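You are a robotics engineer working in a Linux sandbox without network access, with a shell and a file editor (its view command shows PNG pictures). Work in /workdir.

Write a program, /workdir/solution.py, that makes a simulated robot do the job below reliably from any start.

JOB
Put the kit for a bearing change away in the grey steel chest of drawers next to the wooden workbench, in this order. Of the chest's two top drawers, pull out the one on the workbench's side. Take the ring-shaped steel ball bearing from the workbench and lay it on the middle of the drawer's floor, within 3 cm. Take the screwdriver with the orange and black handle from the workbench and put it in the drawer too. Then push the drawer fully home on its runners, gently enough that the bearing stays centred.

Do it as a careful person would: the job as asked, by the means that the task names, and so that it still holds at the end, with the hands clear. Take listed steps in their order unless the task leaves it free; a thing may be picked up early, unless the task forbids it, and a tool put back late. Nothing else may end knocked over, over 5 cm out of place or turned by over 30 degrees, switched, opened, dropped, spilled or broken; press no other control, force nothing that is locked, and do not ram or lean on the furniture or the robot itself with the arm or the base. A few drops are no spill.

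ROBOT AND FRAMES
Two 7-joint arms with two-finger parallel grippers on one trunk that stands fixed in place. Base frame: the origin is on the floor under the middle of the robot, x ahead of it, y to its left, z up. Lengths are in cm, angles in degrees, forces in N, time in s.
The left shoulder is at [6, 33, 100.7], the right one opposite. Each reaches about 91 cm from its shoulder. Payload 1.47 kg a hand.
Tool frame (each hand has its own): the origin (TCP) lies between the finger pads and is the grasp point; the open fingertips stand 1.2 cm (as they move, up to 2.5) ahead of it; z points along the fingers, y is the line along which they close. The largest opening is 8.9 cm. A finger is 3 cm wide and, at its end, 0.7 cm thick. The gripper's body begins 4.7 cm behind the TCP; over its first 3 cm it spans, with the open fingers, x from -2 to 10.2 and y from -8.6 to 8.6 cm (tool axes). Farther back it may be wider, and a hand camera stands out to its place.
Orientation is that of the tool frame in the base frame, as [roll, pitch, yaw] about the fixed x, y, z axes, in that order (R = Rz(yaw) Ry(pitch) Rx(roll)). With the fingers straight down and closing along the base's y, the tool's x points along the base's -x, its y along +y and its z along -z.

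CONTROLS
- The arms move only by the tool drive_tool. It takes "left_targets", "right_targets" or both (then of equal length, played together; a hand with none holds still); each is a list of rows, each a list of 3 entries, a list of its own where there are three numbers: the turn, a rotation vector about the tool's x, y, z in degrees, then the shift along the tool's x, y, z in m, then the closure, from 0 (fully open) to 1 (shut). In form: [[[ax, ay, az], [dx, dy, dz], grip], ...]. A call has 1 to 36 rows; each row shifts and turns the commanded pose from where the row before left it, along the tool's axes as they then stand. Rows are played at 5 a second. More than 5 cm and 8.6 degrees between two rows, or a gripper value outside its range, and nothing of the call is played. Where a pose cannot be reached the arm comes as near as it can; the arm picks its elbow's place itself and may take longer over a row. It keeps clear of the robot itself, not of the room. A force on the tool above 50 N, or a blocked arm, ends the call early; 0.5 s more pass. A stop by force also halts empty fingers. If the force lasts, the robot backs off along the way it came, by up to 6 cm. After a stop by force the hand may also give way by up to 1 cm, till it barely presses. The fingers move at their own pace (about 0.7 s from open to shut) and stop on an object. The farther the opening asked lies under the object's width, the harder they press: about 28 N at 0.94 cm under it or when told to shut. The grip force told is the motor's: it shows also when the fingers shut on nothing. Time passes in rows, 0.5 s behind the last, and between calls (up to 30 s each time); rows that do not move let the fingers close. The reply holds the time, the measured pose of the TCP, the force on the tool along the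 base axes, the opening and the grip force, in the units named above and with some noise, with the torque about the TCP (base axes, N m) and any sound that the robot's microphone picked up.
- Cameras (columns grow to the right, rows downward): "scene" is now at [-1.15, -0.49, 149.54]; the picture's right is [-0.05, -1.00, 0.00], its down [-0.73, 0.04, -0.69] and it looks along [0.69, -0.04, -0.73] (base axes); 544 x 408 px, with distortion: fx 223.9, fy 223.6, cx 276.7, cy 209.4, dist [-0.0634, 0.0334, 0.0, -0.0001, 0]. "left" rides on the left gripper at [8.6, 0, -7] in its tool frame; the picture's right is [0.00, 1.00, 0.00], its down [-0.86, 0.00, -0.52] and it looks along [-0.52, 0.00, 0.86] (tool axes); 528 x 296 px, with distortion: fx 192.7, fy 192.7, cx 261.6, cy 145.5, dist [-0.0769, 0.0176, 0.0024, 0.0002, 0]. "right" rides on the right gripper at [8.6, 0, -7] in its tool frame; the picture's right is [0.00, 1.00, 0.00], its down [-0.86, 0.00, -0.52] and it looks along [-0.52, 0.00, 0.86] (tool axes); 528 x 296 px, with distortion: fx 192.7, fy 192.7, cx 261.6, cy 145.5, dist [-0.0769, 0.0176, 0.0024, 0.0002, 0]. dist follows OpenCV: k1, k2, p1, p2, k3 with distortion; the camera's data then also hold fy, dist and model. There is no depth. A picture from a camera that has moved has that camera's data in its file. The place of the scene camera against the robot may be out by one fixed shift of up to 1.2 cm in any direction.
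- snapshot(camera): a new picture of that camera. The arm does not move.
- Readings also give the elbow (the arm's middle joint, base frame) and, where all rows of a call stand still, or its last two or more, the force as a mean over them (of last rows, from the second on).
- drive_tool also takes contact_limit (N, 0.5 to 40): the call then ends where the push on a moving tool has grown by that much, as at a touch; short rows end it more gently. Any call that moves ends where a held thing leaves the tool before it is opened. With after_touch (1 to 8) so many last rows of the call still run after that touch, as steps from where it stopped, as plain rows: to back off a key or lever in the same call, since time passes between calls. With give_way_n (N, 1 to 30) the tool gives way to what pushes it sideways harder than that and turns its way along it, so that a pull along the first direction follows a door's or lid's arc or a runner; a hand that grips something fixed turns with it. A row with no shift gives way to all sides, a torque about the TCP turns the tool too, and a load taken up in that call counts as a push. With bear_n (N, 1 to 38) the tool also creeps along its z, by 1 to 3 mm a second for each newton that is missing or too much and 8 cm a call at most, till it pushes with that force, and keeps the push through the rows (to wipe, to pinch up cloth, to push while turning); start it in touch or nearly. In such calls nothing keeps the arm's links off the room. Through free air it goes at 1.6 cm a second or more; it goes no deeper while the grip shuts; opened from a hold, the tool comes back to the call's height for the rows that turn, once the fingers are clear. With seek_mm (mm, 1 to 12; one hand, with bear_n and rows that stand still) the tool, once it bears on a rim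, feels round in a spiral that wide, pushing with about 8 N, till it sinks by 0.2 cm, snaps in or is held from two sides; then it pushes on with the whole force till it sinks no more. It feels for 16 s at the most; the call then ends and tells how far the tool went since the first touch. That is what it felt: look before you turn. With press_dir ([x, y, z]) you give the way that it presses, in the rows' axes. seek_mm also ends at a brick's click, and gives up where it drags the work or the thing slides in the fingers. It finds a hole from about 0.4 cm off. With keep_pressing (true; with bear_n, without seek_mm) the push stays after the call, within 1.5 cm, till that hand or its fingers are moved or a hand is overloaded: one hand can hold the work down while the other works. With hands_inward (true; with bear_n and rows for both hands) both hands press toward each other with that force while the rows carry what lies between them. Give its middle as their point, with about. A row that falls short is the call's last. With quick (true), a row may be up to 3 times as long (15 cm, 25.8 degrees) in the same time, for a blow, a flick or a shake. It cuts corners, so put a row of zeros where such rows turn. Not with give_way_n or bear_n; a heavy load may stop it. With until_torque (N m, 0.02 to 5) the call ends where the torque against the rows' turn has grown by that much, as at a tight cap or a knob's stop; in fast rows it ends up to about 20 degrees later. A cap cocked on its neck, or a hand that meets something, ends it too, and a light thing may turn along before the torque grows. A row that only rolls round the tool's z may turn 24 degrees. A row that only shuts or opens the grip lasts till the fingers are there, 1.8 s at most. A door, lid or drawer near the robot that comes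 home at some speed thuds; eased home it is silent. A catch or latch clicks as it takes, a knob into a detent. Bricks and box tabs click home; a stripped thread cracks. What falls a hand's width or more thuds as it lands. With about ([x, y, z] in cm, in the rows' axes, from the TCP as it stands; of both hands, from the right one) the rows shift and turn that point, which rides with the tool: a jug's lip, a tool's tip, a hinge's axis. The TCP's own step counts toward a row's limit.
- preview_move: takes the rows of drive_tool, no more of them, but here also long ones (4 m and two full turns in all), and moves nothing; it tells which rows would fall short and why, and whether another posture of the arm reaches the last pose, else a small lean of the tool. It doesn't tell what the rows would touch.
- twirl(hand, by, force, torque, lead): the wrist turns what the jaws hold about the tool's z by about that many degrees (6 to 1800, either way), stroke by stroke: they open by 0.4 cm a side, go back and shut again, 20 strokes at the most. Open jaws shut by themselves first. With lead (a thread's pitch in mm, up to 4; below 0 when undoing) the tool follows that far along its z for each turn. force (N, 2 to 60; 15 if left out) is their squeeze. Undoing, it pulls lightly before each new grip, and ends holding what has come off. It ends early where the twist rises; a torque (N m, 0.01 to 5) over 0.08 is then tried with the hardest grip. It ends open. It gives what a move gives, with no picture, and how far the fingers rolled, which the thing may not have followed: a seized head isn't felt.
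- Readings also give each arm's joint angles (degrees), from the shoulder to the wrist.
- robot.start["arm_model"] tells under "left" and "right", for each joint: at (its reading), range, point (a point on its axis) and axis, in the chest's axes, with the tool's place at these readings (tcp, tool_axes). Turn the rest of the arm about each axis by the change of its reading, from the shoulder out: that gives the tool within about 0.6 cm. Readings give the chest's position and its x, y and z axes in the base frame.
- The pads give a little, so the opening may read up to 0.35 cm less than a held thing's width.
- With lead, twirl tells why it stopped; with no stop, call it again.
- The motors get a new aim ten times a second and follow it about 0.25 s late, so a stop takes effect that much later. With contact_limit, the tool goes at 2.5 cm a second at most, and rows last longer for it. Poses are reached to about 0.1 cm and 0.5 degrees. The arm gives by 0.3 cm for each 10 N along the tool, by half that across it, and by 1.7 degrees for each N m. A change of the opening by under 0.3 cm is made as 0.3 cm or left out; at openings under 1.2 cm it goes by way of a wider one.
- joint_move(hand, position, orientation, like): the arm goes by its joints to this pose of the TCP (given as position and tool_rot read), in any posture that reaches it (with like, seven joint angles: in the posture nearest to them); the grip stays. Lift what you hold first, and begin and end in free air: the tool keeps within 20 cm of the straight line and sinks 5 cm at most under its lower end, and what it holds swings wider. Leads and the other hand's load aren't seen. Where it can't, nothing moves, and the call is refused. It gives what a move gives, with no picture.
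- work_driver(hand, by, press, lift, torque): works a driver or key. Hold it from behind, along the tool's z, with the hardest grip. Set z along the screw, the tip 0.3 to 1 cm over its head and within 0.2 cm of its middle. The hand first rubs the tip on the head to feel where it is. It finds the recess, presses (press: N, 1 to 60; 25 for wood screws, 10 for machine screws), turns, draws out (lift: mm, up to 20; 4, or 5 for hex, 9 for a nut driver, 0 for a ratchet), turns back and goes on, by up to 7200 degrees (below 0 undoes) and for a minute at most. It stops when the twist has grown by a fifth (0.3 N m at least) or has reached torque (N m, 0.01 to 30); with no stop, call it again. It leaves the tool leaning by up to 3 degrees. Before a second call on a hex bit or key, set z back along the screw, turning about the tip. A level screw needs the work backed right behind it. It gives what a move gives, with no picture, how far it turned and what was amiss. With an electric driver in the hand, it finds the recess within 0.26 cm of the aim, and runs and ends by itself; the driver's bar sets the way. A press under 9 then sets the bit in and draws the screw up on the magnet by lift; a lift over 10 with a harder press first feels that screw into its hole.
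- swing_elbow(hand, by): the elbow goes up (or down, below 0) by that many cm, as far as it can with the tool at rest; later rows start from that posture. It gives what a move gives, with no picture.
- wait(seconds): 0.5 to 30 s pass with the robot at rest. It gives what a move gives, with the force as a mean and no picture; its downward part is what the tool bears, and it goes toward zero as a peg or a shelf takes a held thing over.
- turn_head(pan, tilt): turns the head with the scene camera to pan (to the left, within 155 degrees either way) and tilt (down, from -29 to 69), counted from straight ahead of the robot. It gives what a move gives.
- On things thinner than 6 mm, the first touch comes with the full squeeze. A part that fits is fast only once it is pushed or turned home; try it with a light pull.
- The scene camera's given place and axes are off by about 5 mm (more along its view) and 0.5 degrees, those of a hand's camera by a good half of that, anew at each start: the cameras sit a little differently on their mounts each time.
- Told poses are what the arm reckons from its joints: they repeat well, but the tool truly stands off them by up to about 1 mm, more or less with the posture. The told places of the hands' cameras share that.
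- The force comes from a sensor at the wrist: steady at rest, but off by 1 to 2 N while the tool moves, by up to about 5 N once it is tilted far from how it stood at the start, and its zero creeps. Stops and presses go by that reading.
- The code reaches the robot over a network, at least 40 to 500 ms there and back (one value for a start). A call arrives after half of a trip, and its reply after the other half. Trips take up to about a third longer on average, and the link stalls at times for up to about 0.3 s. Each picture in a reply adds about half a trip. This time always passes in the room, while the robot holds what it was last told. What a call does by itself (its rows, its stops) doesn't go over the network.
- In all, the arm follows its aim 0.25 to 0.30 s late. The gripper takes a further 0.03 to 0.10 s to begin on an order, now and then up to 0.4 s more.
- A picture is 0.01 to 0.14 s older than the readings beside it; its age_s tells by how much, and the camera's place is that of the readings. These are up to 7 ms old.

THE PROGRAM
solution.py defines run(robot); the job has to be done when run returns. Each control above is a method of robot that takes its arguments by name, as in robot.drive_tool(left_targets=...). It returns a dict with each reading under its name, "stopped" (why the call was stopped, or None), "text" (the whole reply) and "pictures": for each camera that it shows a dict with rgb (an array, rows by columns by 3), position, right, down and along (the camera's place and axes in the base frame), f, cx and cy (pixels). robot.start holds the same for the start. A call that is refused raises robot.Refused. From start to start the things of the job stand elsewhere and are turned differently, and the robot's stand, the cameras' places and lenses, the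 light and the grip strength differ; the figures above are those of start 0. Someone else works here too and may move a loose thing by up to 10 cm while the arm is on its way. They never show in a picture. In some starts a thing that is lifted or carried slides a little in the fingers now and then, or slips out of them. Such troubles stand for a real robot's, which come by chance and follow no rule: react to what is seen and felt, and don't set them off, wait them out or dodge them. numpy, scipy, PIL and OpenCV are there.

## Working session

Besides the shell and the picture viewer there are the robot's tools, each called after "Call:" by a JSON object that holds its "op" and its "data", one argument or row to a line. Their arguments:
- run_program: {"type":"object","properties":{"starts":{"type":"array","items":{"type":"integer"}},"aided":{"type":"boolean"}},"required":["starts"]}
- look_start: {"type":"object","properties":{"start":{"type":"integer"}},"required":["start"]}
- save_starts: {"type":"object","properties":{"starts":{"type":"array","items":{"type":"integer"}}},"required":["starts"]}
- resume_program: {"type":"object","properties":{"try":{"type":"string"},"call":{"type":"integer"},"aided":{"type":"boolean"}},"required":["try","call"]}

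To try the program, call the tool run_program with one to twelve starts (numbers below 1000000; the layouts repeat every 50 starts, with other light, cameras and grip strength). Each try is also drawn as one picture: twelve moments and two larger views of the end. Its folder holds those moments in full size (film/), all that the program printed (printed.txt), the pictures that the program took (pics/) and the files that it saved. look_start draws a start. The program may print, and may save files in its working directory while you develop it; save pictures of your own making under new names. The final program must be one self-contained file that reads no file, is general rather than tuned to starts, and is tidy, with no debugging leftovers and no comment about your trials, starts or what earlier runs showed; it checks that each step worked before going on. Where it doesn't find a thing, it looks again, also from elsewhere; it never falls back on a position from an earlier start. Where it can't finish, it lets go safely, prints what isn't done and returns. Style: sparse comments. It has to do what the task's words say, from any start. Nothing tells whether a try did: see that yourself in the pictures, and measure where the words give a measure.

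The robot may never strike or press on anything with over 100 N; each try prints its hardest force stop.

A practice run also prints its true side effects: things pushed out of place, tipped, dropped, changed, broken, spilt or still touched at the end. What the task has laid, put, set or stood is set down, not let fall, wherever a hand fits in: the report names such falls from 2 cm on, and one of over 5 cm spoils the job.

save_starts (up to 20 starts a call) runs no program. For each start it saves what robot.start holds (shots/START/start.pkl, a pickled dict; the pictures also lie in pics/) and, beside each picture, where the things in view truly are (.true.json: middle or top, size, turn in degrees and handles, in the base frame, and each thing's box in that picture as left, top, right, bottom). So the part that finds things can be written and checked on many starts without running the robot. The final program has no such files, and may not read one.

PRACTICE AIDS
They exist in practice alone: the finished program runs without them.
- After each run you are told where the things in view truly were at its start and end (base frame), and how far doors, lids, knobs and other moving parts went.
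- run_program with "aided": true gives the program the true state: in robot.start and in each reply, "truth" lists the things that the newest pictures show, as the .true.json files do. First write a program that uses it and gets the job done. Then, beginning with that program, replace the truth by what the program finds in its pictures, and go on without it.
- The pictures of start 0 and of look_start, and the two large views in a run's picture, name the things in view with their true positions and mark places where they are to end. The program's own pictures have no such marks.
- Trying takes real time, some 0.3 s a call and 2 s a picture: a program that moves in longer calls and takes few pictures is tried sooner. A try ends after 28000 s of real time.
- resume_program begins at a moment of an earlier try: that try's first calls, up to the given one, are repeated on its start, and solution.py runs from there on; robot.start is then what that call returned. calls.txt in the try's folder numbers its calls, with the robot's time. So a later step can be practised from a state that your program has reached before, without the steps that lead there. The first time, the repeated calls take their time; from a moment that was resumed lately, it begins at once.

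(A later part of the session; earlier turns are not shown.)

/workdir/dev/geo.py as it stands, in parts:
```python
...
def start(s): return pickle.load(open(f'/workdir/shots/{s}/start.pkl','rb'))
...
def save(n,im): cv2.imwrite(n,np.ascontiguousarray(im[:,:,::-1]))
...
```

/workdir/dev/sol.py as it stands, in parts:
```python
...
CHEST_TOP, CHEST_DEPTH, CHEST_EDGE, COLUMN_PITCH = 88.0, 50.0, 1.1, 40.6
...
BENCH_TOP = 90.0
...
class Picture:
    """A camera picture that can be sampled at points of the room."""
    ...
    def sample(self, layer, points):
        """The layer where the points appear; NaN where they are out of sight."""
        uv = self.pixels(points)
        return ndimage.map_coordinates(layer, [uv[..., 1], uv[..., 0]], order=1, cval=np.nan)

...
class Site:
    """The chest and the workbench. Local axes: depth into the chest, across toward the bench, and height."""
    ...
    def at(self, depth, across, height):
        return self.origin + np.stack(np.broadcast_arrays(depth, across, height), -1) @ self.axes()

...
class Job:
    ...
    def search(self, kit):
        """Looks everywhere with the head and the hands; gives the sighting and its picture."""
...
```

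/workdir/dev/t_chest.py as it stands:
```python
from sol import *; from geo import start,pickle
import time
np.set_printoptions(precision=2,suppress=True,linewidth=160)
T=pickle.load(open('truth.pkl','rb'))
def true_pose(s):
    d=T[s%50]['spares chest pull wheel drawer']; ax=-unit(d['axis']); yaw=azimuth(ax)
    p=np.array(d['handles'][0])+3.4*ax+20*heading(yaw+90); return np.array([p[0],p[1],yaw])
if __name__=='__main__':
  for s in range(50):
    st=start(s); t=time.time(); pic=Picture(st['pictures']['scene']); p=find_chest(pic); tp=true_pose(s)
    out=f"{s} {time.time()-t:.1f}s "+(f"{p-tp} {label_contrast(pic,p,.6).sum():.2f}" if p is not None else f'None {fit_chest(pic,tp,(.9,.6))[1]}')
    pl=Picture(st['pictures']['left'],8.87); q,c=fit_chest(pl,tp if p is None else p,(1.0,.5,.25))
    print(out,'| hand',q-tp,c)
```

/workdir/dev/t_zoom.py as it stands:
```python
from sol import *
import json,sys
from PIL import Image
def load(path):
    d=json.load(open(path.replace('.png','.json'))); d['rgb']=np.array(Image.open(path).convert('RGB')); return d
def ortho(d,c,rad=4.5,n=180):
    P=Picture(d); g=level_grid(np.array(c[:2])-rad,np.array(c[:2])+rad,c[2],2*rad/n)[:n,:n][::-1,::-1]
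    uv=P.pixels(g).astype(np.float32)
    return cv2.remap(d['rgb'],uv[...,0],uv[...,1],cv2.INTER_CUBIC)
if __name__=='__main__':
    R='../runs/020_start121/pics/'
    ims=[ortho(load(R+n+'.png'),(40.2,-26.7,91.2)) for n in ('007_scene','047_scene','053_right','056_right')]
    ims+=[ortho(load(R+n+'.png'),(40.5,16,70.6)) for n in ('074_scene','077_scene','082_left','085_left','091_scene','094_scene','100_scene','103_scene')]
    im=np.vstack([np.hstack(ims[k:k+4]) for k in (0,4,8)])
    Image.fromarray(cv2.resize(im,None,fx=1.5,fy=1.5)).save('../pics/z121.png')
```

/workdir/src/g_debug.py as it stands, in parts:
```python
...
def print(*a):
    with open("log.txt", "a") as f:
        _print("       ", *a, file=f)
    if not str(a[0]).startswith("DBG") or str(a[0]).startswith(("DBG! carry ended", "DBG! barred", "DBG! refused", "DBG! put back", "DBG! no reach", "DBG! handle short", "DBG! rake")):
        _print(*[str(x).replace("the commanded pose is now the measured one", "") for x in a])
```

```bash
cd /workdir && sed -n 58,305p src/f_job.py
```

```text
        """
        rows = self.rows(hand, poses, speed / 5, 8.4)
        rows += [([[0.0] * 3, [0.0] * 3, self.closure[hand]], rows[-1][1] if rows else self.aim[hand])] * rest
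        limit = {} if touch is None else {"contact_limit": touch}
        for k in range(0, len(rows), 36):
            part = rows[k:k + 36]
            reply = self.call("drive_tool", **{hand + "_targets": [row for row, _ in part]}, **limit)
            if reply["stopped"] or "out of reach" in reply["text"]:
                self.aim[hand] = self.pose(hand)
                return False
            self.aim[hand] = part[-1][1]
        miss = np.linalg.norm(self.pose(hand)[0] - self.aim[hand][0])
        if miss > 0.3 and not loaded:
            self.aim[hand] = self.pose(hand)
        return loaded or miss < 2.0

    def shift(self, hand, by, **how):
        p, r = self.aim[hand]
        return self.move(hand, [(p + by, r)], **how)

    def grip(self, hand, opening):
        self.closure[hand] = float(np.clip(1 - opening / MAX_OPENING, 0, 1))
        self.move(hand, [], rest=3)

    def take_posture(self, hand, goal, stride=42):
        """Goes by the joints, in stages short enough for the arm to keep to the postures asked."""
        for _ in range(12):
            here = self.joints(hand)
            if np.abs(goal - here).max() < 2:
                return True
            stages = np.ceil(np.abs(goal - here).max() / stride)
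            q = here + (goal - here) / stages
            p, r = self.arms[hand].forward(q)[:2]
            try:
                reply = self.call("joint_move", hand=hand, position=p.tolist(), like=q.tolist(),
                                  orientation=Rotation.from_matrix(r).as_euler("xyz", degrees=True).tolist())
            except self.robot.Refused:
                print('DBG! refused', np.round(self.joints(hand)), np.round(q))
                return False
            self.aim[hand] = self.pose(hand) if reply["stopped"] else (p, r)
            if np.abs(self.joints(hand) - q).max() > 10: print('DBG! posture', here.round(), q.round(), self.joints(hand).round())
            if reply["stopped"] or stages == 1:
                return not reply["stopped"] and np.abs(self.joints(hand) - goal).max() < 40
        return False


# ---------------------------------------------------------------- the job

HANDLE_OPENING = 2.9
HEAD_VIEWS = ((0, 50), (-20, 48), (22, 58), (0, 68), (-40, 50), (45, 50), (0, 35))
Transfer = namedtuple("Transfer", "score pick style placings")
Carry = namedtuple("Carry", "score lift across descent way_out")


class Job:
    def __init__(self, robot):
        self.body = Body(robot)
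        self.site = self.overview = None
        self.ready = {hand: self.body.joints(hand) for hand in HANDS}
        self.way_out = {hand: [] for hand in HANDS}
        self.sighted, self.stowed = {}, {}

    # -- getting about

    def planner(self, hand, opening, held=None, clutter=None):
        low = finger_spheres(opening) if held is None else np.vstack([finger_spheres(opening), held])
        return Planner(hand, self.body.arms, self.site, opening, low, clutter)

    def withdraw(self, hand):
        """Back along the way the hand came in, and up to where it may swing freely."""
        way, self.way_out[hand] = self.way_out[hand], []
        for touch in (None, 15):
            way = [pose for pose in way if pose[0][2] > self.body.pose(hand)[0][2]]
            if not way or self.body.move(hand, way, touch=touch):
                break
        rise = ENTRY_HEIGHT - self.body.pose(hand)[0][2]
        if rise > 1.5:
            self.body.shift(hand, rise * UP, touch=15 if rise > 5 else None)

    def swing_to(self, hand, q):
        self.withdraw(hand)
        here = self.body.joints(hand)
        ways = [[q], [(here + q) / 2 + [0, -15, 0, -10, 0, 10, 0], q], [self.ready[hand], q]]
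        if self.site is not None:
            planner = self.planner(hand, MAX_OPENING)
            ways.sort(key=lambda way: -min(planner.sweep([here] + way), 3))
            print('DBG sweep', [float(round(planner.sweep([here] + way), 1)) for way in ways])
        for way in ways:
            if all(self.body.take_posture(hand, posture) for posture in way):
                return
        raise Trouble(f"the {hand} arm cannot get into position")

    def park(self, *hands):
        body = self.body
        for hand in hands or HANDS:
            if np.linalg.norm(body.pose(hand)[0] - body.arms[hand].forward(PARKED)[0]) > 2:
                self.swing_to(hand, PARKED)
                body.take_posture(hand, PARKED, stride=12)  # the elbow too, so that it is out of the other arm's way

    def enter(self, plan):
        """Goes to the beginning of a plan; False if the route doesn't work from the posture reached."""
        self.park(other(plan.hand))
        self.swing_to(plan.hand, plan.first)
        return plan.planner.allows(self.body.joints(plan.hand), plan.route)

    def go_down(self, hand, pose, **how):
        """Moves on along a route and remembers the way back."""
        self.way_out[hand].insert(0, self.body.aim[hand])
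        return self.body.move(hand, [pose], **how)

    # -- looking

    def head_pictures(self, views=HEAD_VIEWS):
        self.park()
        for pan, tilt in views:
            self.body.call("turn_head", pan=pan, tilt=tilt)
            self.body.call("wait", seconds=0.5)
            yield self.body.look("scene")

    def hand_pictures(self, places, facings, leans=(0,)):
        """A picture from each of the places at which a hand can hold its camera."""
        attitudes = [(facing, lean) for facing in facings for lean in leans]
        costs = [0.02 * (abs(wrap(facing - facings[0])) + abs(lean - leans[0])) for facing, lean in attitudes]
        for place in places:
            routes = [[(place, downward(*attitude))] for attitude in attitudes]
            plan = best(plan for hand in HANDS for plan in self.planner(hand, MAX_OPENING)
                        .from_anywhere(routes, costs, self.body.joints(hand)))
            if plan:
                self.enter(plan)
                self.body.grip(plan.hand, MAX_OPENING)
                yield self.body.look(plan.hand)

    def survey(self):
        for picture in self.head_pictures():
            self.site = next(filter(None, (Site.beside_bench(picture, front) for front in find_chest(picture))), None)
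            if self.site is not None:
                break
        else:
            raise Trouble("the chest of drawers next to the workbench was not found")
        self.overview = picture
        for kit in (BEARING, SCREWDRIVER):
            self.sighted[kit] = self.spot(kit, picture, [BENCH_TOP]), picture
        print('DBG! survey', self.site.origin, self.site.yaw, self.site.bench_front, self.site.bench_edge, {k.name: v[0] for k, v in self.sighted.items()})
        self.survey_front()

    def survey_front(self):
        site = self.site
        places = [site.at(depth, across, ENTRY_HEIGHT)
                  for depth, across in ((-13, -8), (-16, 0), (-11, -16), (-19, -8))]
        for picture in self.hand_pictures(places, site.yaw + np.array([180, 160, 200, 140, 220]), (12, 0)):
            front = refine_chest(picture, site.pose(), site.column)
            if front is not None:
                # Until the bar has been felt, err on the side on which the fingers have more room.
                site.set_pose(front - [*0.4 * site.inward[:2], 0])
                print('DBG! front', site.origin, site.yaw)
                return
        raise Trouble("the drawer's front was not made out from close by")

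    def spot(self, kit, picture, heights, near=None, radius=16.0):
        """The best sighting of the thing on these surfaces, or None."""
        found = []
        for height in heights:
            if near is None:
                grid = level_grid((0, -100), (110, 100), height, 0.3)
            else:
                grid = level_grid(near - radius, near + radius, height, 0.2)
            inside = self.site.on_surface(grid, height, -1.5) & np.isfinite(picture.sample(picture.light, grid))
            inside &= np.min([np.linalg.norm(grid - arm.shoulder, axis=-1) for arm in self.body.arms.values()], 0) < 95
            inside &= unit(picture.eye - grid)[..., 2] > 0.3
            found.append(kit.find(picture, grid, inside) if inside.any() else None)
        return max(filter(None, found), key=lambda sighting: (not sighting.upright, sighting.score), default=None)

    def drawer_pictures(self):
        site = self.site
        places = [site.at(depth - site.pulled, across, ENTRY_HEIGHT)
                  for depth, across in ((10, 0), (15, 6), (11, -13), (25, 13), (11, 13), (25, -13))]
        return self.hand_pictures(places, site.yaw + np.arange(180, 540, 30), (0, 15, -15))

    def search(self, kit):
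        """Looks everywhere with the head and the hands; gives the sighting and its picture."""
        site = self.site
        over_bench = [site.at(site.bench_front + depth, site.bench_edge + across, ENTRY_HEIGHT + 9)
                      for across in (12, 40) for depth in (12, 35)]
        for picture in chain(self.head_pictures(HEAD_VIEWS[:2]), self.drawer_pictures(),
                             self.head_pictures(HEAD_VIEWS[2:]),
                             self.hand_pictures(over_bench, site.yaw + np.arange(180, 540, 30), (0, 15, -15))):
            sighting = self.spot(kit, picture, [BENCH_TOP, FLOOR_HEIGHT, CHEST_TOP, PLATE_TOP])
            print('DBG! search', kit.name, sighting)
            if sighting:
                return sighting, picture
        raise Trouble(f"the {kit.name} was not found")

    def check_travel(self):
        """Trusts the hand's reckoning of the drawer's travel unless the head sees otherwise."""
        site = self.site
        for picture in self.head_pictures(((20, 55), (0, 50), (35, 62))):
            seen = label_travel(picture, site)
            print('DBG! travel', round(site.pulled, 2), 'seen', seen)
            if seen is not None:
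                if abs(seen - site.pulled) > 6:
                    site.pulled = seen if seen > 3.5 else 0.0
                return

    # -- the drawer

    def plan_slide(self, goal, barred):
        """A hand and a grip on the handle with which the drawer can be slid to `goal`."""
        site, shut = self.site, copy(self.site)
        shut.pulled = 0.0  # the drawer travels with the hand, so it is no obstacle
        styles = [(tilt, lean, flip) for tilt in (33, 40) for lean in range(-30, 31, 10) for flip in (1, -1)]
        costs = [0.012 * abs(lean) + 0.03 * (40 - tilt) for tilt, lean, _ in styles]
        routes = [handle_approach(site, handle_pose(site, site.pulled, *style))
                  + handle_approach(site, handle_pose(site, goal, *style))[::-1] for style in styles]
        plans = [plan._replace(tag=styles[plan.tag]) for hand in HANDS
                 for plan in Planner(hand, self.body.arms, shut, HANDLE_OPENING)
                 .from_anywhere(routes, costs, self.body.joints(hand), key=3 if goal > site.pulled else 4, tries=300)]
        return best(plan for plan in plans if (plan.hand, plan.tag) not in barred)

    def enter_for_slide(self, goal, tries):
        """Brings a hand above the handle, in a posture from which the robot itself finds the whole slide in reach."""
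        barred = []
        while len(barred) < tries and (plan := self.plan_slide(goal, barred)):
            if self.enter(plan):
                self.body.grip(plan.hand, HANDLE_OPENING)
                if self.body.can_follow(plan.hand, plan.route[1:]):
                    return plan
            print('DBG! barred', plan.hand, plan.tag, plan.score)
            barred.append((plan.hand, plan.tag))
        return None

    def take_handle(self, plan):
        """Grips the bar; where the fingers find it corrects the drawer's place."""
        body, site, hand = self.body, self.site, plan.hand
        above, near, (p, r) = plan.route[1:4]
        if not (self.go_down(hand, above) and self.go_down(hand, near)):
            return False
        self.go_down(hand, (p, r), touch=5)
        short = (p - body.pose(hand)[0]) @ r[:, 2]
        if short > 0.9:
            print('DBG! handle short', short)
            return False
        body.grip(hand, 0)
        if not self.holds_bar(hand):
            return False
        error = (body.pose(hand)[0] - p) @ r[:, 1] / (site.inward @ r[:, 1])
        if site.pulled == 0:
            site.origin = site.origin + error * site.inward
        else:
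```

Call:
{"op": "save_starts", "data": {
  "starts": [1000,1001,1002,1003,1004,1005,1006,1007,1008,1009,1010,1011,1012,1013,1014,1015,1016,1017,1018,1019]
}}

```text
shots/1000: start.pkl, pics/000_scene.true.json, pics/000_right.true.json, pics/000_left.true.json
shots/1001: start.pkl, pics/000_scene.true.json, pics/000_right.true.json, pics/000_left.true.json
shots/1002: start.pkl, pics/000_scene.true.json, pics/000_right.true.json, pics/000_left.true.json
shots/1003: start.pkl, pics/000_scene.true.json, pics/000_right.true.json, pics/000_left.true.json
shots/1004: start.pkl, pics/000_scene.true.json, pics/000_right.true.json, pics/000_left.true.json
shots/1005: start.pkl, pics/000_scene.true.json, pics/000_right.true.json, pics/000_left.true.json
shots/1006: start.pkl, pics/000_scene.true.json, pics/000_right.true.json, pics/000_left.true.json
shots/1007: start.pkl, pics/000_scene.true.json, pics/000_right.true.json, pics/000_left.true.json
shots/1008: start.pkl, pics/000_scene.true.json, pics/000_right.true.json, pics/000_left.true.json
shots/1009: start.pkl, pics/000_scene.true.json, pics/000_right.true.json, pics/000_left.true.json
shots/1010: start.pkl, pics/000_scene.true.json, pics/000_right.true.json, pics/000_left.true.json
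shots/1011: start.pkl, pics/000_scene.true.json, pics/000_right.true.json, pics/000_left.true.json
shots/1012: start.pkl, pics/000_scene.true.json, pics/000_right.true.json, pics/000_left.true.json
shots/1013: start.pkl, pics/000_scene.true.json, pics/000_right.true.json, pics/000_left.true.json
shots/1014: start.pkl, pics/000_scene.true.json, pics/000_right.true.json, pics/000_left.true.json
shots/1015: start.pkl, pics/000_scene.true.json, pics/000_right.true.json, pics/000_left.true.json
shots/1016: start.pkl, pics/000_scene.true.json, pics/000_right.true.json, pics/000_left.true.json
shots/1017: start.pkl, pics/000_scene.true.json, pics/000_right.true.json, pics/000_left.true.json
shots/1018: start.pkl, pics/000_scene.true.json, pics/000_right.true.json, pics/000_left.true.json
shots/1019: start.pkl, pics/000_scene.true.json, pics/000_right.true.json, pics/000_left.true.json
```

Call:
{"op": "save_starts", "data": {
  "starts": [1020,1021,1022,1023,1024,1025,1026,1027,1028,1029,1030,1031,1032,1033,1034,1035,1036,1037,1038,1039]
}}

```text
shots/1020: start.pkl, pics/000_scene.true.json, pics/000_right.true.json, pics/000_left.true.json
shots/1021: start.pkl, pics/000_scene.true.json, pics/000_right.true.json, pics/000_left.true.json
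shots/1022: start.pkl, pics/000_scene.true.json, pics/000_right.true.json, pics/000_left.true.json
shots/1023: start.pkl, pics/000_scene.true.json, pics/000_right.true.json, pics/000_left.true.json
shots/1024: start.pkl, pics/000_scene.true.json, pics/000_right.true.json, pics/000_left.true.json
shots/1025: start.pkl, pics/000_scene.true.json, pics/000_right.true.json, pics/000_left.true.json
shots/1026: start.pkl, pics/000_scene.true.json, pics/000_right.true.json, pics/000_left.true.json
shots/1027: start.pkl, pics/000_scene.true.json, pics/000_right.true.json, pics/000_left.true.json
shots/1028: start.pkl, pics/000_scene.true.json, pics/000_right.true.json, pics/000_left.true.json
shots/1029: start.pkl, pics/000_scene.true.json, pics/000_right.true.json, pics/000_left.true.json
shots/1030: start.pkl, pics/000_scene.true.json, pics/000_right.true.json, pics/000_left.true.json
shots/1031: start.pkl, pics/000_scene.true.json, pics/000_right.true.json, pics/000_left.true.json
shots/1032: start.pkl, pics/000_scene.true.json, pics/000_right.true.json, pics/000_left.true.json
shots/1033: start.pkl, pics/000_scene.true.json, pics/000_right.true.json, pics/000_left.true.json
shots/1034: start.pkl, pics/000_scene.true.json, pics/000_right.true.json, pics/000_left.true.json
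shots/1035: start.pkl, pics/000_scene.true.json, pics/000_right.true.json, pics/000_left.true.json
shots/1036: start.pkl, pics/000_scene.true.json, pics/000_right.true.json, pics/000_left.true.json
shots/1037: start.pkl, pics/000_scene.true.json, pics/000_right.true.json, pics/000_left.true.json
shots/1038: start.pkl, pics/000_scene.true.json, pics/000_right.true.json, pics/000_left.true.json
shots/1039: start.pkl, pics/000_scene.true.json, pics/000_right.true.json, pics/000_left.true.json
```

Call:
{"op": "save_starts", "data": {
  "starts": [1040,1041,1042,1043,1044,1045,1046,1047,1048,1049,1050,1051,1052,1053,1054,1055,1056,1057,1058,1059]
}}

```text
shots/1040: start.pkl, pics/000_scene.true.json, pics/000_right.true.json, pics/000_left.true.json
shots/1041: start.pkl, pics/000_scene.true.json, pics/000_right.true.json, pics/000_left.true.json
shots/1042: start.pkl, pics/000_scene.true.json, pics/000_right.true.json, pics/000_left.true.json
shots/1043: start.pkl, pics/000_scene.true.json, pics/000_right.true.json, pics/000_left.true.json
shots/1044: start.pkl, pics/000_scene.true.json, pics/000_right.true.json, pics/000_left.true.json
shots/1045: start.pkl, pics/000_scene.true.json, pics/000_right.true.json, pics/000_left.true.json
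shots/1046: start.pkl, pics/000_scene.true.json, pics/000_right.true.json, pics/000_left.true.json
shots/1047: start.pkl, pics/000_scene.true.json, pics/000_right.true.json, pics/000_left.true.json
shots/1048: start.pkl, pics/000_scene.true.json, pics/000_right.true.json, pics/000_left.true.json
shots/1049: start.pkl, pics/000_scene.true.json, pics/000_right.true.json, pics/000_left.true.json
shots/1050: start.pkl, pics/000_scene.true.json, pics/000_right.true.json, pics/000_left.true.json
shots/1051: start.pkl, pics/000_scene.true.json, pics/000_right.true.json, pics/000_left.true.json
shots/1052: start.pkl, pics/000_scene.true.json, pics/000_right.true.json, pics/000_left.true.json
shots/1053: start.pkl, pics/000_scene.true.json, pics/000_right.true.json, pics/000_left.true.json
shots/1054: start.pkl, pics/000_scene.true.json, pics/000_right.true.json, pics/000_left.true.json
shots/1055: start.pkl, pics/000_scene.true.json, pics/000_right.true.json, pics/000_left.true.json
shots/1056: start.pkl, pics/000_scene.true.json, pics/000_right.true.json, pics/000_left.true.json
shots/1057: start.pkl, pics/000_scene.true.json, pics/000_right.true.json, pics/000_left.true.json
shots/1058: start.pkl, pics/000_scene.true.json, pics/000_right.true.json, pics/000_left.true.json
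shots/1059: start.pkl, pics/000_scene.true.json, pics/000_right.true.json, pics/000_left.true.json
```

Call:
{"op": "save_starts", "data": {
  "starts": [162,1061,1062,1063,1064,1065,1066,1067,1068,1069,1070,1071,1072,1073,1074,1075,1076,1077,1078,1079]
}}

```text
shots/162: start.pkl, pics/000_scene.true.json, pics/000_right.true.json, pics/000_left.true.json
shots/1061: start.pkl, pics/000_scene.true.json, pics/000_right.true.json, pics/000_left.true.json
shots/1062: start.pkl, pics/000_scene.true.json, pics/000_right.true.json, pics/000_left.true.json
shots/1063: start.pkl, pics/000_scene.true.json, pics/000_right.true.json, pics/000_left.true.json
shots/1064: start.pkl, pics/000_scene.true.json, pics/000_right.true.json, pics/000_left.true.json
shots/1065: start.pkl, pics/000_scene.true.json, pics/000_right.true.json, pics/000_left.true.json
shots/1066: start.pkl, pics/000_scene.true.json, pics/000_right.true.json, pics/000_left.true.json
shots/1067: start.pkl, pics/000_scene.true.json, pics/000_right.true.json, pics/000_left.true.json
shots/1068: start.pkl, pics/000_scene.true.json, pics/000_right.true.json, pics/000_left.true.json
shots/1069: start.pkl, pics/000_scene.true.json, pics/000_right.true.json, pics/000_left.true.json
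shots/1070: start.pkl, pics/000_scene.true.json, pics/000_right.true.json, pics/000_left.true.json
shots/1071: start.pkl, pics/000_scene.true.json, pics/000_right.true.json, pics/000_left.true.json
shots/1072: start.pkl, pics/000_scene.true.json, pics/000_right.true.json, pics/000_left.true.json
shots/1073: start.pkl, pics/000_scene.true.json, pics/000_right.true.json, pics/000_left.true.json
shots/1074: start.pkl, pics/000_scene.true.json, pics/000_right.true.json, pics/000_left.true.json
shots/1075: start.pkl, pics/000_scene.true.json, pics/000_right.true.json, pics/000_left.true.json
shots/1076: start.pkl, pics/000_scene.true.json, pics/000_right.true.json, pics/000_left.true.json
shots/1077: start.pkl, pics/000_scene.true.json, pics/000_right.true.json, pics/000_left.true.json
shots/1078: start.pkl, pics/000_scene.true.json, pics/000_right.true.json, pics/000_left.true.json
shots/1079: start.pkl, pics/000_scene.true.json, pics/000_right.true.json, pics/000_left.true.json
```

```bash
cd /workdir/dev && cat geo.py t_plan.py t_d50.py t_dtest.py; cat ../shots/1000/pics/000_scene.true.json | head -60; nproc
```

```text
import numpy as np, cv2, pickle, json
from scipy.spatial.transform import Rotation as Rot
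class Cam:
    def __init__(s,p):
        s.rgb=p.get('rgb'); s.o=np.array(p['position'],float)
        s.R=np.array([p['right'],p['down'],p['along']],float)
        s.K=np.array([[p['f'],0,p['cx']],[0,p.get('fy',p['f']),p['cy']],[0,0,1]]); s.d=np.array(p.get('dist',[0]*5),float)
    def project(s,P):
        P=np.asarray(P,float); c=(P-s.o)@s.R.T
        z=np.maximum(c[...,2],1e-3); x=c[...,0]/z; y=c[...,1]/z; r2=x*x+y*y
        k1,k2,p1,p2,k3=s.d; g=1+r2*(k1+r2*(k2+r2*k3))
        u=x*g+2*p1*x*y+p2*(r2+2*x*x); v=y*g+p1*(r2+2*y*y)+2*p2*x*y
        out=np.stack([u*s.K[0,0]+s.K[0,2],v*s.K[1,1]+s.K[1,2]],-1)
        out[(c[...,2]<1)|(r2>4)]=-1e4
        return out
    def ray(s,uv):
        n=cv2.undistortPointsIter(np.array(uv,float).reshape(-1,1,2),s.K,s.d,None,None,(3,50,1e-9)).reshape(-1,2)
        d=np.c_[n,np.ones(len(n))]@s.R
        return d/np.linalg.norm(d,axis=1,keepdims=True)
    def plane(s,uv,ax,val):
        d=s.ray(uv); return s.o+d*((val-s.o[ax])/d[:,ax])[:,None]
    def ortho(s,o,a,b,na,nb,res):
        i,j=np.mgrid[0:int(nb/res),0:int(na/res)]
        P=np.array(o,float)+j[...,None]*res*np.array(a,float)+i[...,None]*res*np.array(b,float)
        m=s.project(P).astype(np.float32)
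        return cv2.remap(s.rgb,m[...,0],m[...,1],cv2.INTER_CUBIC)
def start(s): return pickle.load(open(f'/workdir/shots/{s}/start.pkl','rb'))
def loadpic(png):
    p=json.load(open(png[:-4]+'.json')); p['rgb']=cv2.imread(png)[:,:,::-1].copy(); return p
def save(n,im): cv2.imwrite(n,np.ascontiguousarray(im[:,:,::-1]))
def grid(im,res,a0,da,b0,db,step=5):
    im=im.copy(); H,W=im.shape[:2]
    for v in range(-200,200,step):
        j=int(round((v-a0)*da/res)); i=int(round((v-b0)*db/res))
        if 0<=j<W:
            im[::6,j]=(255,255,0); cv2.putText(im,str(v),(j+1,10),0,0.33,(255,0,255),1)
        if 0<=i<H:
            im[i,::6]=(255,255,0); cv2.putText(im,str(v),(0,i-1),0,0.33,(255,0,255),1)
    return im
from sol import *; from geo import start,pickle
from t_chest import true_pose,T
import time,sys
np.set_printoptions(precision=0,suppress=True,linewidth=200)
class R:
    Refused=Exception
    def __init__(s,n): s.start=start(n)
def setup(s):
    j=Job(R(s)); j.site=site=Site(true_pose(s),-1); site.bench_front=-23.5; site.bench_edge=30.3
    for h in HANDS: j.body.readings[h+'_joint angles']=PARKED
    return j,site
def plan_all(s,db=(0,0),dw=(0,0),dy=0):
    j,site=setup(s); t=time.time(); goal=site.room_to_pull()
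    while (p:=j.plan_slide(goal,[])) is None and goal>15: goal-=1
    out=f'{s:2d} pull {goal:.1f} '+(f'{p.hand[0]} {p.tag} {p.score:.1f}' if p else 'NONE'); site.pulled=goal
    p=j.plan_slide(0,[]); out+=' close '+(f'{p.hand[0]} {p.score:.1f}' if p else 'NONE')
    for kit,pl,yaw in((BEARING,np.add(T[s]['ball bearing']['centre'][:2],db),0),(SCREWDRIVER,np.add(T[s]['cross screwdriver']['handles'][0][:2],dw),T[s]['cross screwdriver']['yaw']+dy)):
        sg=Sighting(np.array([*pl,90.]),yaw,1); taken=j.drawer_clutter(kit)
        tr=j.plan_transfer(kit,sg,None,drawer_targets(kit,site,taken),taken,[])
        if tr is None:
            cl=Clutter([],93); tr=j.plan_transfer(kit,sg,None,bench_targets(kit,site,cl),cl,[]); out+=' RELAY'
        if tr is None: out+=f' | NONE {pl}'
        else:
            pick,style=tr.pick,tr.style; r=pick.route[-1][1]; carry=j.plan_carry(pick.last,tr.placings)
            out+=f' | {pick.hand[0]} {tuple(style)} roll {np.degrees(np.arcsin(-r[2,1])):.0f} pick {pick.score:.1f} carry {carry.score:.1f}'
            if kit is BEARING: out+=f' d {site.local(carry.descent[-1][0])[0]+goal:.1f}'
            if kit is SCREWDRIVER: out+=f' at {site.local(carry.descent[-1][0])[:2]+[goal,0]} {wrap(azimuth(carry.descent[-1][1][:,0])-style.flip-site.yaw):.0f}'
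        j.stowed[BEARING]=Sighting(site.floor_middle(),0,1)
    print(out,f'{time.time()-t:.0f}s',flush=True)
if __name__=='__main__':
    for s in map(int,sys.argv[1:]): plan_all(s)
from t_plan import *
np.set_printoptions(precision=2,suppress=True)
R=[];t=time.time()
for s in range(50):
    j,site=setup(s); P=Picture(start(s)['pictures']['scene'])
    g=j.spot(SCREWDRIVER,P,[BENCH_TOP]); tr=T[s]['cross screwdriver']
    if g is None: print(s,'none'); continue
    e=np.linalg.norm(g.place[:2]-tr['handles'][0][:2]); a=abs(wrap(g.yaw-tr['yaw'])); R.append((g.score,e,a))
    if e>3 or a>6: print(s,g,e,a)
print(len(R),np.percentile(R,[0,50,100],axis=0),(time.time()-t)/50)
from t_dneg import *
import sys
mode=sys.argv[1]; t=time.time()
if mode=='pos':
    R=[]
    for o in S:
        P=Picture(load(o['path']),o['w']); h=o['place'][2]
        grid,inside=grids(o,P,h,o['place'] if o['kind'] in('look','miss','placed') else None)
        g=find_screwdriver(P,grid,inside)
        e=np.linalg.norm(g.place-o['place']) if g else 99; a=abs(wrap(g.yaw-o['yaw'])) if g else 99
        R.append((g.score if g else 0,e,a))
        if not g or g.score<0.6 or e>0.5 or a>4: print(o['path'][8:],o['kind'],h,g and round(g.score,2),round(e,2),round(a,1))
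    print(np.percentile(R,[0,5,50,95,100],axis=0),time.time()-t)
else:
    N=[]
    for o in S[int(sys.argv[2])::3]:
        P=Picture(load(o['path']),o['w'])
        for h in (BENCH_TOP,FLOOR_HEIGHT,CHEST_TOP,PLATE_TOP):
            grid,inside=grids(o,P,h,None)
            ray=o['place']+1.5*UP-P.eye; c=P.eye+ray*(h+1.5-P.eye[2])/ray[2]
            inside&=np.linalg.norm((grid-c)[...,:2],axis=-1)>12
            if not inside.any(): continue
            g=find_screwdriver(P,grid,inside)
            if g: N.append((g.score,o['path'][8:],g.place,round(g.yaw),round(np.linalg.norm((g.place-c)[:2]),1)))
    for n in sorted(N,key=lambda n:-n[0])[:25]: print(f'{n[0]:.2f}',*n[1:])
    print(time.time()-t)
{"time_s": 0.0, "things": [{"name": "spares chest pull wheel drawer", "centre": [64.9, 25.0, 75.2], "handles": [[46.4, 25.0, 75.0]], "moves": "slides", "axis": [-1.0, 0.0, 0.0], "now": 0.0, "shut_open": [0.0, 33.7], "box": [189, 187, 284, 228]}, {"name": "ball bearing", "centre": [40.6, -18.0, 90.6], "size": [4.2, 4.2, 1.2], "yaw": 99.0, "tilt": 0, "foot_top_z": [90.0, 91.2], "box": [348, 219, 363, 231]}, {"name": "cross screwdriver", "centre": [74.6, -31.9, 91.5], "size": [20.4, 3.4, 3.1], "yaw": 144.0, "tilt": 0, "foot_top_z": [90.0, 93.1], "handles": [[79.2, -35.2, 91.5]], "box": [371, 147, 399, 174]}]}2
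```

```bash
cd /workdir/dev && export OMP_NUM_THREADS=1 OPENBLAS_NUM_THREADS=1 && cat > t_cast.py <<'EOF'
from t_plan import *
import os
np.set_printoptions(precision=2,suppress=True,linewidth=200)
rows=[]
for s in sorted(map(int,os.listdir('../shots'))):
    st=start(s); site=Site(true_pose(s),-1); row=[s]
    d,a=np.meshgrid(np.arange(-15,40,1.),np.arange(35,90,1.),indexing='ij'); pts=site.at(d,a,BENCH_TOP)
    for cam in ('scene','right','left'):
        P=Picture(st['pictures'][cam],None if cam=='scene' else 8.87)
        w,r=P.sample(P.warmth,pts),P.sample(P.redness,pts); ok=np.isfinite(w)
        d2,a2=np.meshgrid(np.arange(3,9,.5),np.arange(-55,15,.5),indexing='ij'); top=site.at(d2,a2,CHEST_TOP)
        tw,tr=P.sample(P.warmth,top),P.sample(P.redness,top); ok2=np.isfinite(tw)
        row+=[np.median(w[ok]),np.median(r[ok])] if ok.sum()>200 else [np.nan]*2
        row+=[np.median(tw[ok2]),np.median(tr[ok2])] if ok2.sum()>100 else [np.nan]*2
    rows.append(row)
R=np.array(rows); np.save('cast.npy',R)
for r in R[np.argsort(R[:,1])]: print(int(r[0]),r[1:5],r[5:9],r[9:])
print(np.nanpercentile(R[:,1:],[0,5,50,95,100],axis=0))
EOF
python t_cast.py | (head -14; echo ...; tail -14)
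```

```text
162 [ 0.26  0.1  -0.34 -0.2 ] [ 0.4   0.17 -0.28 -0.17] [  nan   nan -0.23 -0.13]
22 [ 0.31  0.12 -0.1  -0.08] [ 0.44  0.18 -0.13 -0.12] [ 0.37  0.15 -0.27 -0.16]
46 [ 0.38  0.15 -0.21 -0.14] [ 0.46  0.19 -0.03 -0.04] [ 0.4   0.15 -0.21 -0.14]
18 [ 0.41  0.18 -0.25 -0.14] [ 0.44  0.19 -0.25 -0.15] [ 0.35  0.16 -0.29 -0.16]
1073 [ 0.42  0.14 -0.15 -0.13] [ 0.51  0.21 -0.16 -0.11] [ 0.53  0.21 -0.   -0.03]
1027 [ 0.42  0.17 -0.17 -0.12] [ 0.42  0.17 -0.22 -0.15] [ 0.41  0.17 -0.24 -0.14]
1048 [ 0.43  0.18 -0.23 -0.14] [ 0.48  0.21 -0.2  -0.14] [  nan   nan -0.17 -0.13]
1028 [ 0.43  0.16 -0.2  -0.15] [ 0.5   0.2  -0.18 -0.14] [ 0.48  0.18 -0.17 -0.14]
1037 [ 0.44  0.19 -0.2  -0.12] [ 0.45  0.2  -0.25 -0.15] [ 0.45  0.21 -0.2  -0.1 ]
1015 [ 0.44  0.18 -0.21 -0.13] [ 0.51  0.23 -0.19 -0.13] [ 0.43  0.18 -0.22 -0.13]
1065 [ 0.44  0.2  -0.14 -0.08] [ 0.47  0.22 -0.06 -0.03] [ 0.44  0.21 -0.21 -0.1 ]
1021 [ 0.44  0.19 -0.22 -0.13] [ 0.44  0.19 -0.24 -0.15] [ 0.49  0.23 -0.17 -0.1 ]
10 [ 0.45  0.2  -0.19 -0.1 ] [ 0.53  0.23 -0.11 -0.07] [ 0.54  0.23 -0.08 -0.06]
1040 [ 0.45  0.21 -0.18 -0.1 ] [ 0.46  0.21 -0.23 -0.13] [ 0.4   0.18 -0.26 -0.15]
...
1064 [ 0.62  0.27 -0.06 -0.05] [ 0.63  0.28 -0.08 -0.07] [ 0.6   0.27 -0.08 -0.05]
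35 [ 0.64  0.28 -0.03 -0.04] [ 0.61  0.26 -0.09 -0.09] [ 0.56  0.22 -0.12 -0.11]
33 [ 0.64  0.26 -0.03 -0.06] [ 0.58  0.23 -0.12 -0.11] [ 0.56  0.23 -0.11 -0.09]
30 [ 0.65  0.29 -0.03 -0.03] [ 0.49  0.19 -0.2  -0.15] [  nan   nan -0.13 -0.1 ]
26 [ 0.65  0.29 -0.01 -0.02] [ 0.57  0.25 -0.07 -0.06] [ 0.59  0.24 -0.05 -0.06]
27 [0.66 0.28 0.11 0.01] [ 0.66  0.29 -0.03 -0.05] [ 0.57  0.23 -0.08 -0.09]
1009 [ 0.67  0.28  0.08 -0.  ] [ 0.58  0.25 -0.01 -0.03] [ 0.57  0.24 -0.07 -0.06]
32 [ 0.67  0.3  -0.01 -0.02] [ 0.55  0.23 -0.15 -0.1 ] [ 0.54  0.24 -0.14 -0.09]
1076 [0.68 0.31 0.11 0.04] [ 0.49  0.2  -0.07 -0.06] [ 0.23  0.03 -0.41 -0.28]
[[ 0.26  0.1  -0.34 -0.2   0.4   0.15 -0.3  -0.19  0.23  0.03 -0.41 -0.28]
 [ 0.43  0.18 -0.21 -0.13  0.45  0.19 -0.23 -0.15  0.41  0.17 -0.22 -0.14]
 [ 0.52  0.22 -0.11 -0.08  0.54  0.23 -0.11 -0.08  0.52  0.23 -0.11 -0.08]
 [ 0.64  0.28  0.01 -0.02  0.63  0.28 -0.01 -0.01  0.61  0.28 -0.02 -0.03]
 [ 0.68  0.31  0.11  0.04  0.66  0.29  0.04  0.02  0.65  0.31  0.01  0.02]]
```

```bash
cd /workdir/dev && export OMP_NUM_THREADS=1 OPENBLAS_NUM_THREADS=1 && cat > t_cast2.py <<'EOF'
from t_plan import *
import os
np.set_printoptions(precision=2,suppress=True,linewidth=200)
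R=np.load('cast.npy'); out={}
for row in R:
    s=int(row[0]); st=start(s)
    for k,cam in enumerate(('scene','right','left')):
        P=Picture(st['pictures'][cam],None if cam=='scene' else 8.87); w,r,tw,tr=row[1+4*k:5+4*k]
        ok=np.isfinite(P.light); W,Rd,L=P.warmth[ok],P.redness[ok],P.light[ok]
        est={'none':(0,0),'top':(tw,tr)}
        for q in (15,25,35): est[f'p{q}']=(np.percentile(W,q),np.percentile(Rd,q))
        m=(W<np.percentile(W,10)+0.3)&(L>np.log(50))&(L<np.log(250)); est['grey']=(np.median(W[m]),np.median(Rd[m]))
        est['greymean']=(np.mean(W[m]),np.mean(Rd[m]))
        for n,e in est.items(): out.setdefault((cam,n),[]).append((w-e[0],r-e[1],e[0],e[1]))
for k,v in out.items():
    v=np.array(v); print(k,np.isfinite(v[:,0]).sum(),'std',np.nanstd(v[:,:2],0).round(3),'w',np.nanpercentile(v[:,0],[0,2,50,98,100]),'r',np.nanpercentile(v[:,1],[0,2,50,98,100]),'est',np.nanmedian(v[:,2:],0), R[np.nanargmin(v[:,0]),0])
EOF
python t_cast2.py
python - <<'EOF'
from PIL import Image; import numpy as np
rows=[]
for s in (162,22,1076,27):
    a=[np.array(Image.open(f'/workdir/shots/{s}/pics/000_{c}.png').convert('RGB').resize(sz)) for c,sz in (('scene',(395,296)),('right',(528,296)),('left',(528,296)))]
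    rows.append(np.hstack(a))
Image.fromarray(np.vstack(rows)).save('/workdir/pics/casts.png')
EOF
```

```text
('scene', 'none') 130 std [0.07 0.03] w [0.26 0.4  0.52 0.66 0.68] r [0.1  0.14 0.22 0.29 0.31] est [0. 0.] 162.0
('scene', 'top') 130 std [0.05 0.02] w [0.42 0.53 0.64 0.68 0.69] r [0.2  0.24 0.31 0.33 0.33] est [-0.11 -0.08] 22.0
('scene', 'p15') 130 std [0.04 0.14] w [0.65 0.67 0.69 0.8  0.84] r [0.34 0.37 0.4  0.81 0.85] est [-0.18 -0.19] 1074.0
('scene', 'p25') 130 std [0.03 0.03] w [0.55 0.56 0.61 0.68 0.69] r [0.29 0.29 0.32 0.44 0.55] est [-0.1 -0.1] 1046.0
('scene', 'p35') 130 std [0.02 0.02] w [0.48 0.53 0.57 0.62 0.65] r [0.26 0.26 0.28 0.32 0.34] est [-0.05 -0.06] 22.0
('scene', 'grey') 130 std [0.04 0.09] w [0.52 0.54 0.56 0.74 0.8 ] r [0.25 0.25 0.26 0.73 0.79] est [-0.04 -0.05] 1022.0
('scene', 'greymean') 130 std [0.03 0.06] w [0.58 0.58 0.61 0.74 0.78] r [0.31 0.33 0.36 0.63 0.66] est [-0.09 -0.14] 1038.0
('right', 'none') 130 std [0.06 0.03] w [0.4  0.43 0.54 0.65 0.66] r [0.15 0.17 0.23 0.29 0.29] est [0. 0.] 1023.0
('right', 'top') 130 std [0.05 0.03] w [0.49 0.52 0.68 0.7  0.71] r [0.23 0.23 0.33 0.35 0.35] est [-0.11 -0.08] 1039.0
('right', 'p15') 130 std [0.03 0.05] w [0.73 0.77 0.85 0.92 0.93] r [0.5  0.72 0.83 0.92 0.93] est [-0.3  -0.58] 31.0
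('right', 'p25') 130 std [0.05 0.13] w [0.67 0.68 0.82 0.89 0.89] r [0.36 0.37 0.78 0.87 0.88] est [-0.25 -0.54] 1024.0
('right', 'p35') 130 std [0.05 0.16] w [0.63 0.66 0.74 0.84 0.85] r [0.31 0.32 0.53 0.81 0.82] est [-0.18 -0.28] 1024.0
('right', 'grey') 130 std [0.04 0.12] w [0.68 0.7  0.8  0.83 0.83] r [0.4  0.42 0.76 0.79 0.79] est [-0.24 -0.52] 1024.0
('right', 'greymean') 130 std [0.02 0.04] w [0.71 0.73 0.78 0.8  0.81] r [0.53 0.53 0.64 0.69 0.7 ] est [-0.23 -0.4 ] 1024.0
('left', 'none') 119 std [0.07 0.04] w [0.23 0.36 0.52 0.63 0.65] r [0.03 0.15 0.23 0.28 0.31] est [0. 0.] 1076.0
('left', 'top') 119 std [0.04 0.02] w [0.35 0.53 0.64 0.68 0.7 ] r [0.17 0.25 0.31 0.33 0.33] est [-0.11 -0.08] 9.0
('left', 'p15') 119 std [0.03 0.02] w [0.54 0.8  0.85 0.88 0.9 ] r [0.69 0.8  0.83 0.87 0.92] est [-0.33 -0.61] 9.0
('left', 'p25') 119 std [0.03 0.02] w [0.51 0.76 0.81 0.84 0.86] r [0.65 0.75 0.79 0.82 0.85] est [-0.29 -0.57] 9.0
('left', 'p35') 119 std [0.04 0.05] w [0.49 0.7  0.79 0.82 0.84] r [0.43 0.64 0.76 0.79 0.8 ] est [-0.26 -0.53] 9.0
('left', 'grey') 119 std [0.04 0.05] w [0.49 0.68 0.79 0.82 0.83] r [0.43 0.59 0.76 0.79 0.79] est [-0.26 -0.53] 9.0
('left', 'greymean') 119 std [0.03 0.03] w [0.46 0.7  0.76 0.79 0.81] r [0.49 0.56 0.64 0.69 0.7 ] est [-0.24 -0.41] 9.0
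```

View /workdir/pics/casts.png

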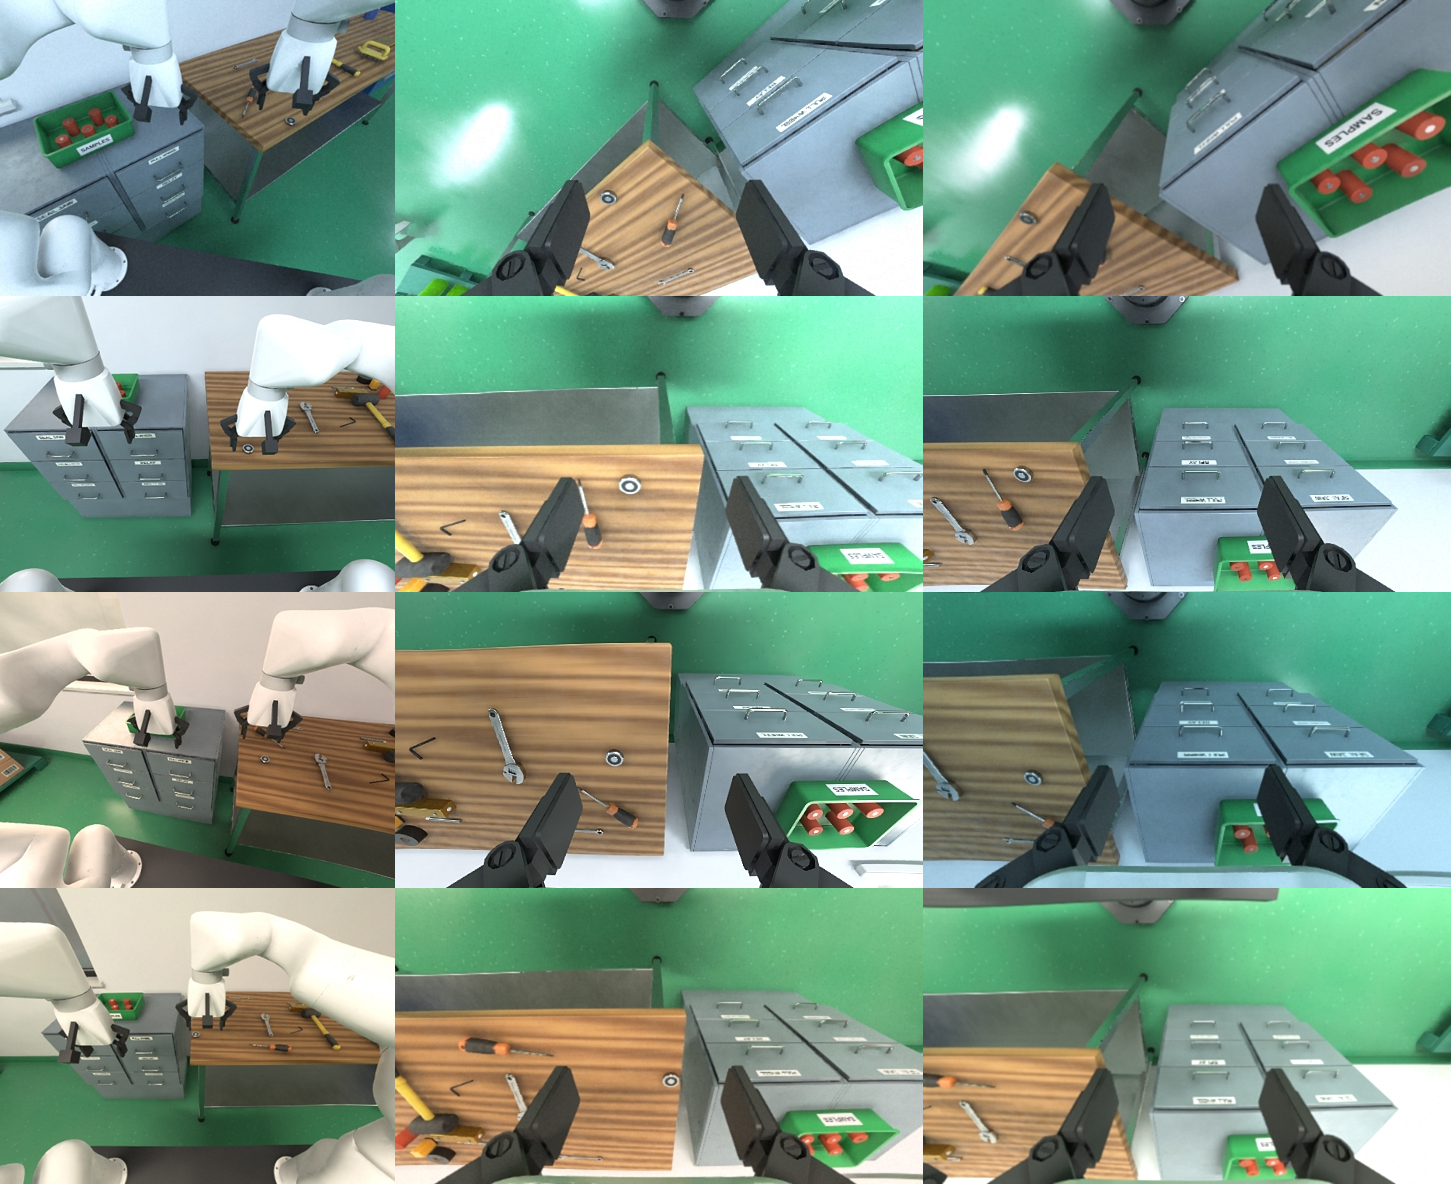

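```bash
cd /workdir/dev && export OMP_NUM_THREADS=1 OPENBLAS_NUM_THREADS=1 && cat > t_cast3.py <<'EOF'
from t_zoom import *
from t_chest import true_pose
import glob,re
np.set_printoptions(precision=2,suppress=True,linewidth=220)
for run in sorted(glob.glob('../runs/02[89]_*'))[::2]:
    s=int(re.search(r'start(\d+)',run)[1]); site=Site(true_pose(s),-1); out=f'{s}'
    d,a=np.meshgrid(np.arange(-15,40,.5),np.arange(35,90,.5),indexing='ij'); pts=site.at(d,a,BENCH_TOP)
    for cam in ('scene','right','left'):
        v=[]
        for p in sorted(glob.glob(run+f'/pics/*{cam}.png')):
            P=Picture(load(p),None if cam=='scene' else 6); w=P.sample(P.warmth,pts); r=P.sample(P.redness,pts); w=w[r>0.0]
            if len(w)>1500: v.append(np.median(w))
        out+=f' | {cam} {np.array(v)}'
    print(out)
EOF
python t_cast3.py; ls ../runs/029_start150/pics | head -20
```

```text
131 | scene [0.57 0.6  0.6  0.6  0.6  0.6 ] | right [0.55 0.55 0.52] | left [0.35 0.27 0.34 0.29]
139 | scene [0.53 0.55 0.55 0.56 0.55] | right [0.53 0.52] | left [0.5  0.42 0.48 0.45]
142 | scene [0.53 0.55 0.54 0.55] | right [0.56 0.49 0.4  0.54] | left [0.49 0.39]
144 | scene [0.53 0.55 0.55 0.55 0.55] | right [0.55 0.51 0.48] | left [0.51 0.4  0.51 0.52 0.5  0.49]
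147 | scene [0.51 0.53 0.52 0.53 0.53 0.53] | right [0.54 0.53 0.52 0.52 0.52 0.55 0.55 0.54 0.53] | left [0.54 0.44]
149 | scene [0.56 0.59 0.58 0.58] | right [0.64 0.61 0.58] | left [0.59 0.49 0.61]
150 | scene [0.57 0.59 0.59 0.59] | right [0.43 0.38 0.31 0.42 0.4  0.41 0.42] | left [0.59 0.5 ]
152 | scene [0.46 0.48 0.48 0.48 0.48] | right [0.45 0.42 0.43 0.35 0.37] | left [0.46 0.38]
155 | scene [0.58 0.6  0.6  0.6 ] | right [0.59 0.53 0.46 0.57 0.56 0.53] | left [0.54 0.45]
160 | scene [0.5  0.52 0.52 0.52] | right [0.48 0.43 0.39] | left [0.48 0.36 0.44 0.4 ]
171 | scene [0.55 0.58 0.57 0.58 0.58 0.57] | right [0.59 0.6  0.56 0.53] | left [0.59 0.52]
176 | scene [0.49 0.51 0.51 0.51 0.51] | right [0.49 0.49 0.49 0.47 0.44] | left [0.48 0.4 ]
000_left.json
000_left.png
000_right.json
000_right.png
000_scene.json
000_scene.png
014_scene.json
014_scene.png
019_left.json
019_left.png
051_scene.json
051_scene.png
057_right.json
057_right.png
060_right.json
060_right.png
075_right.json
075_right.png
084_right.json
084_right.png
```

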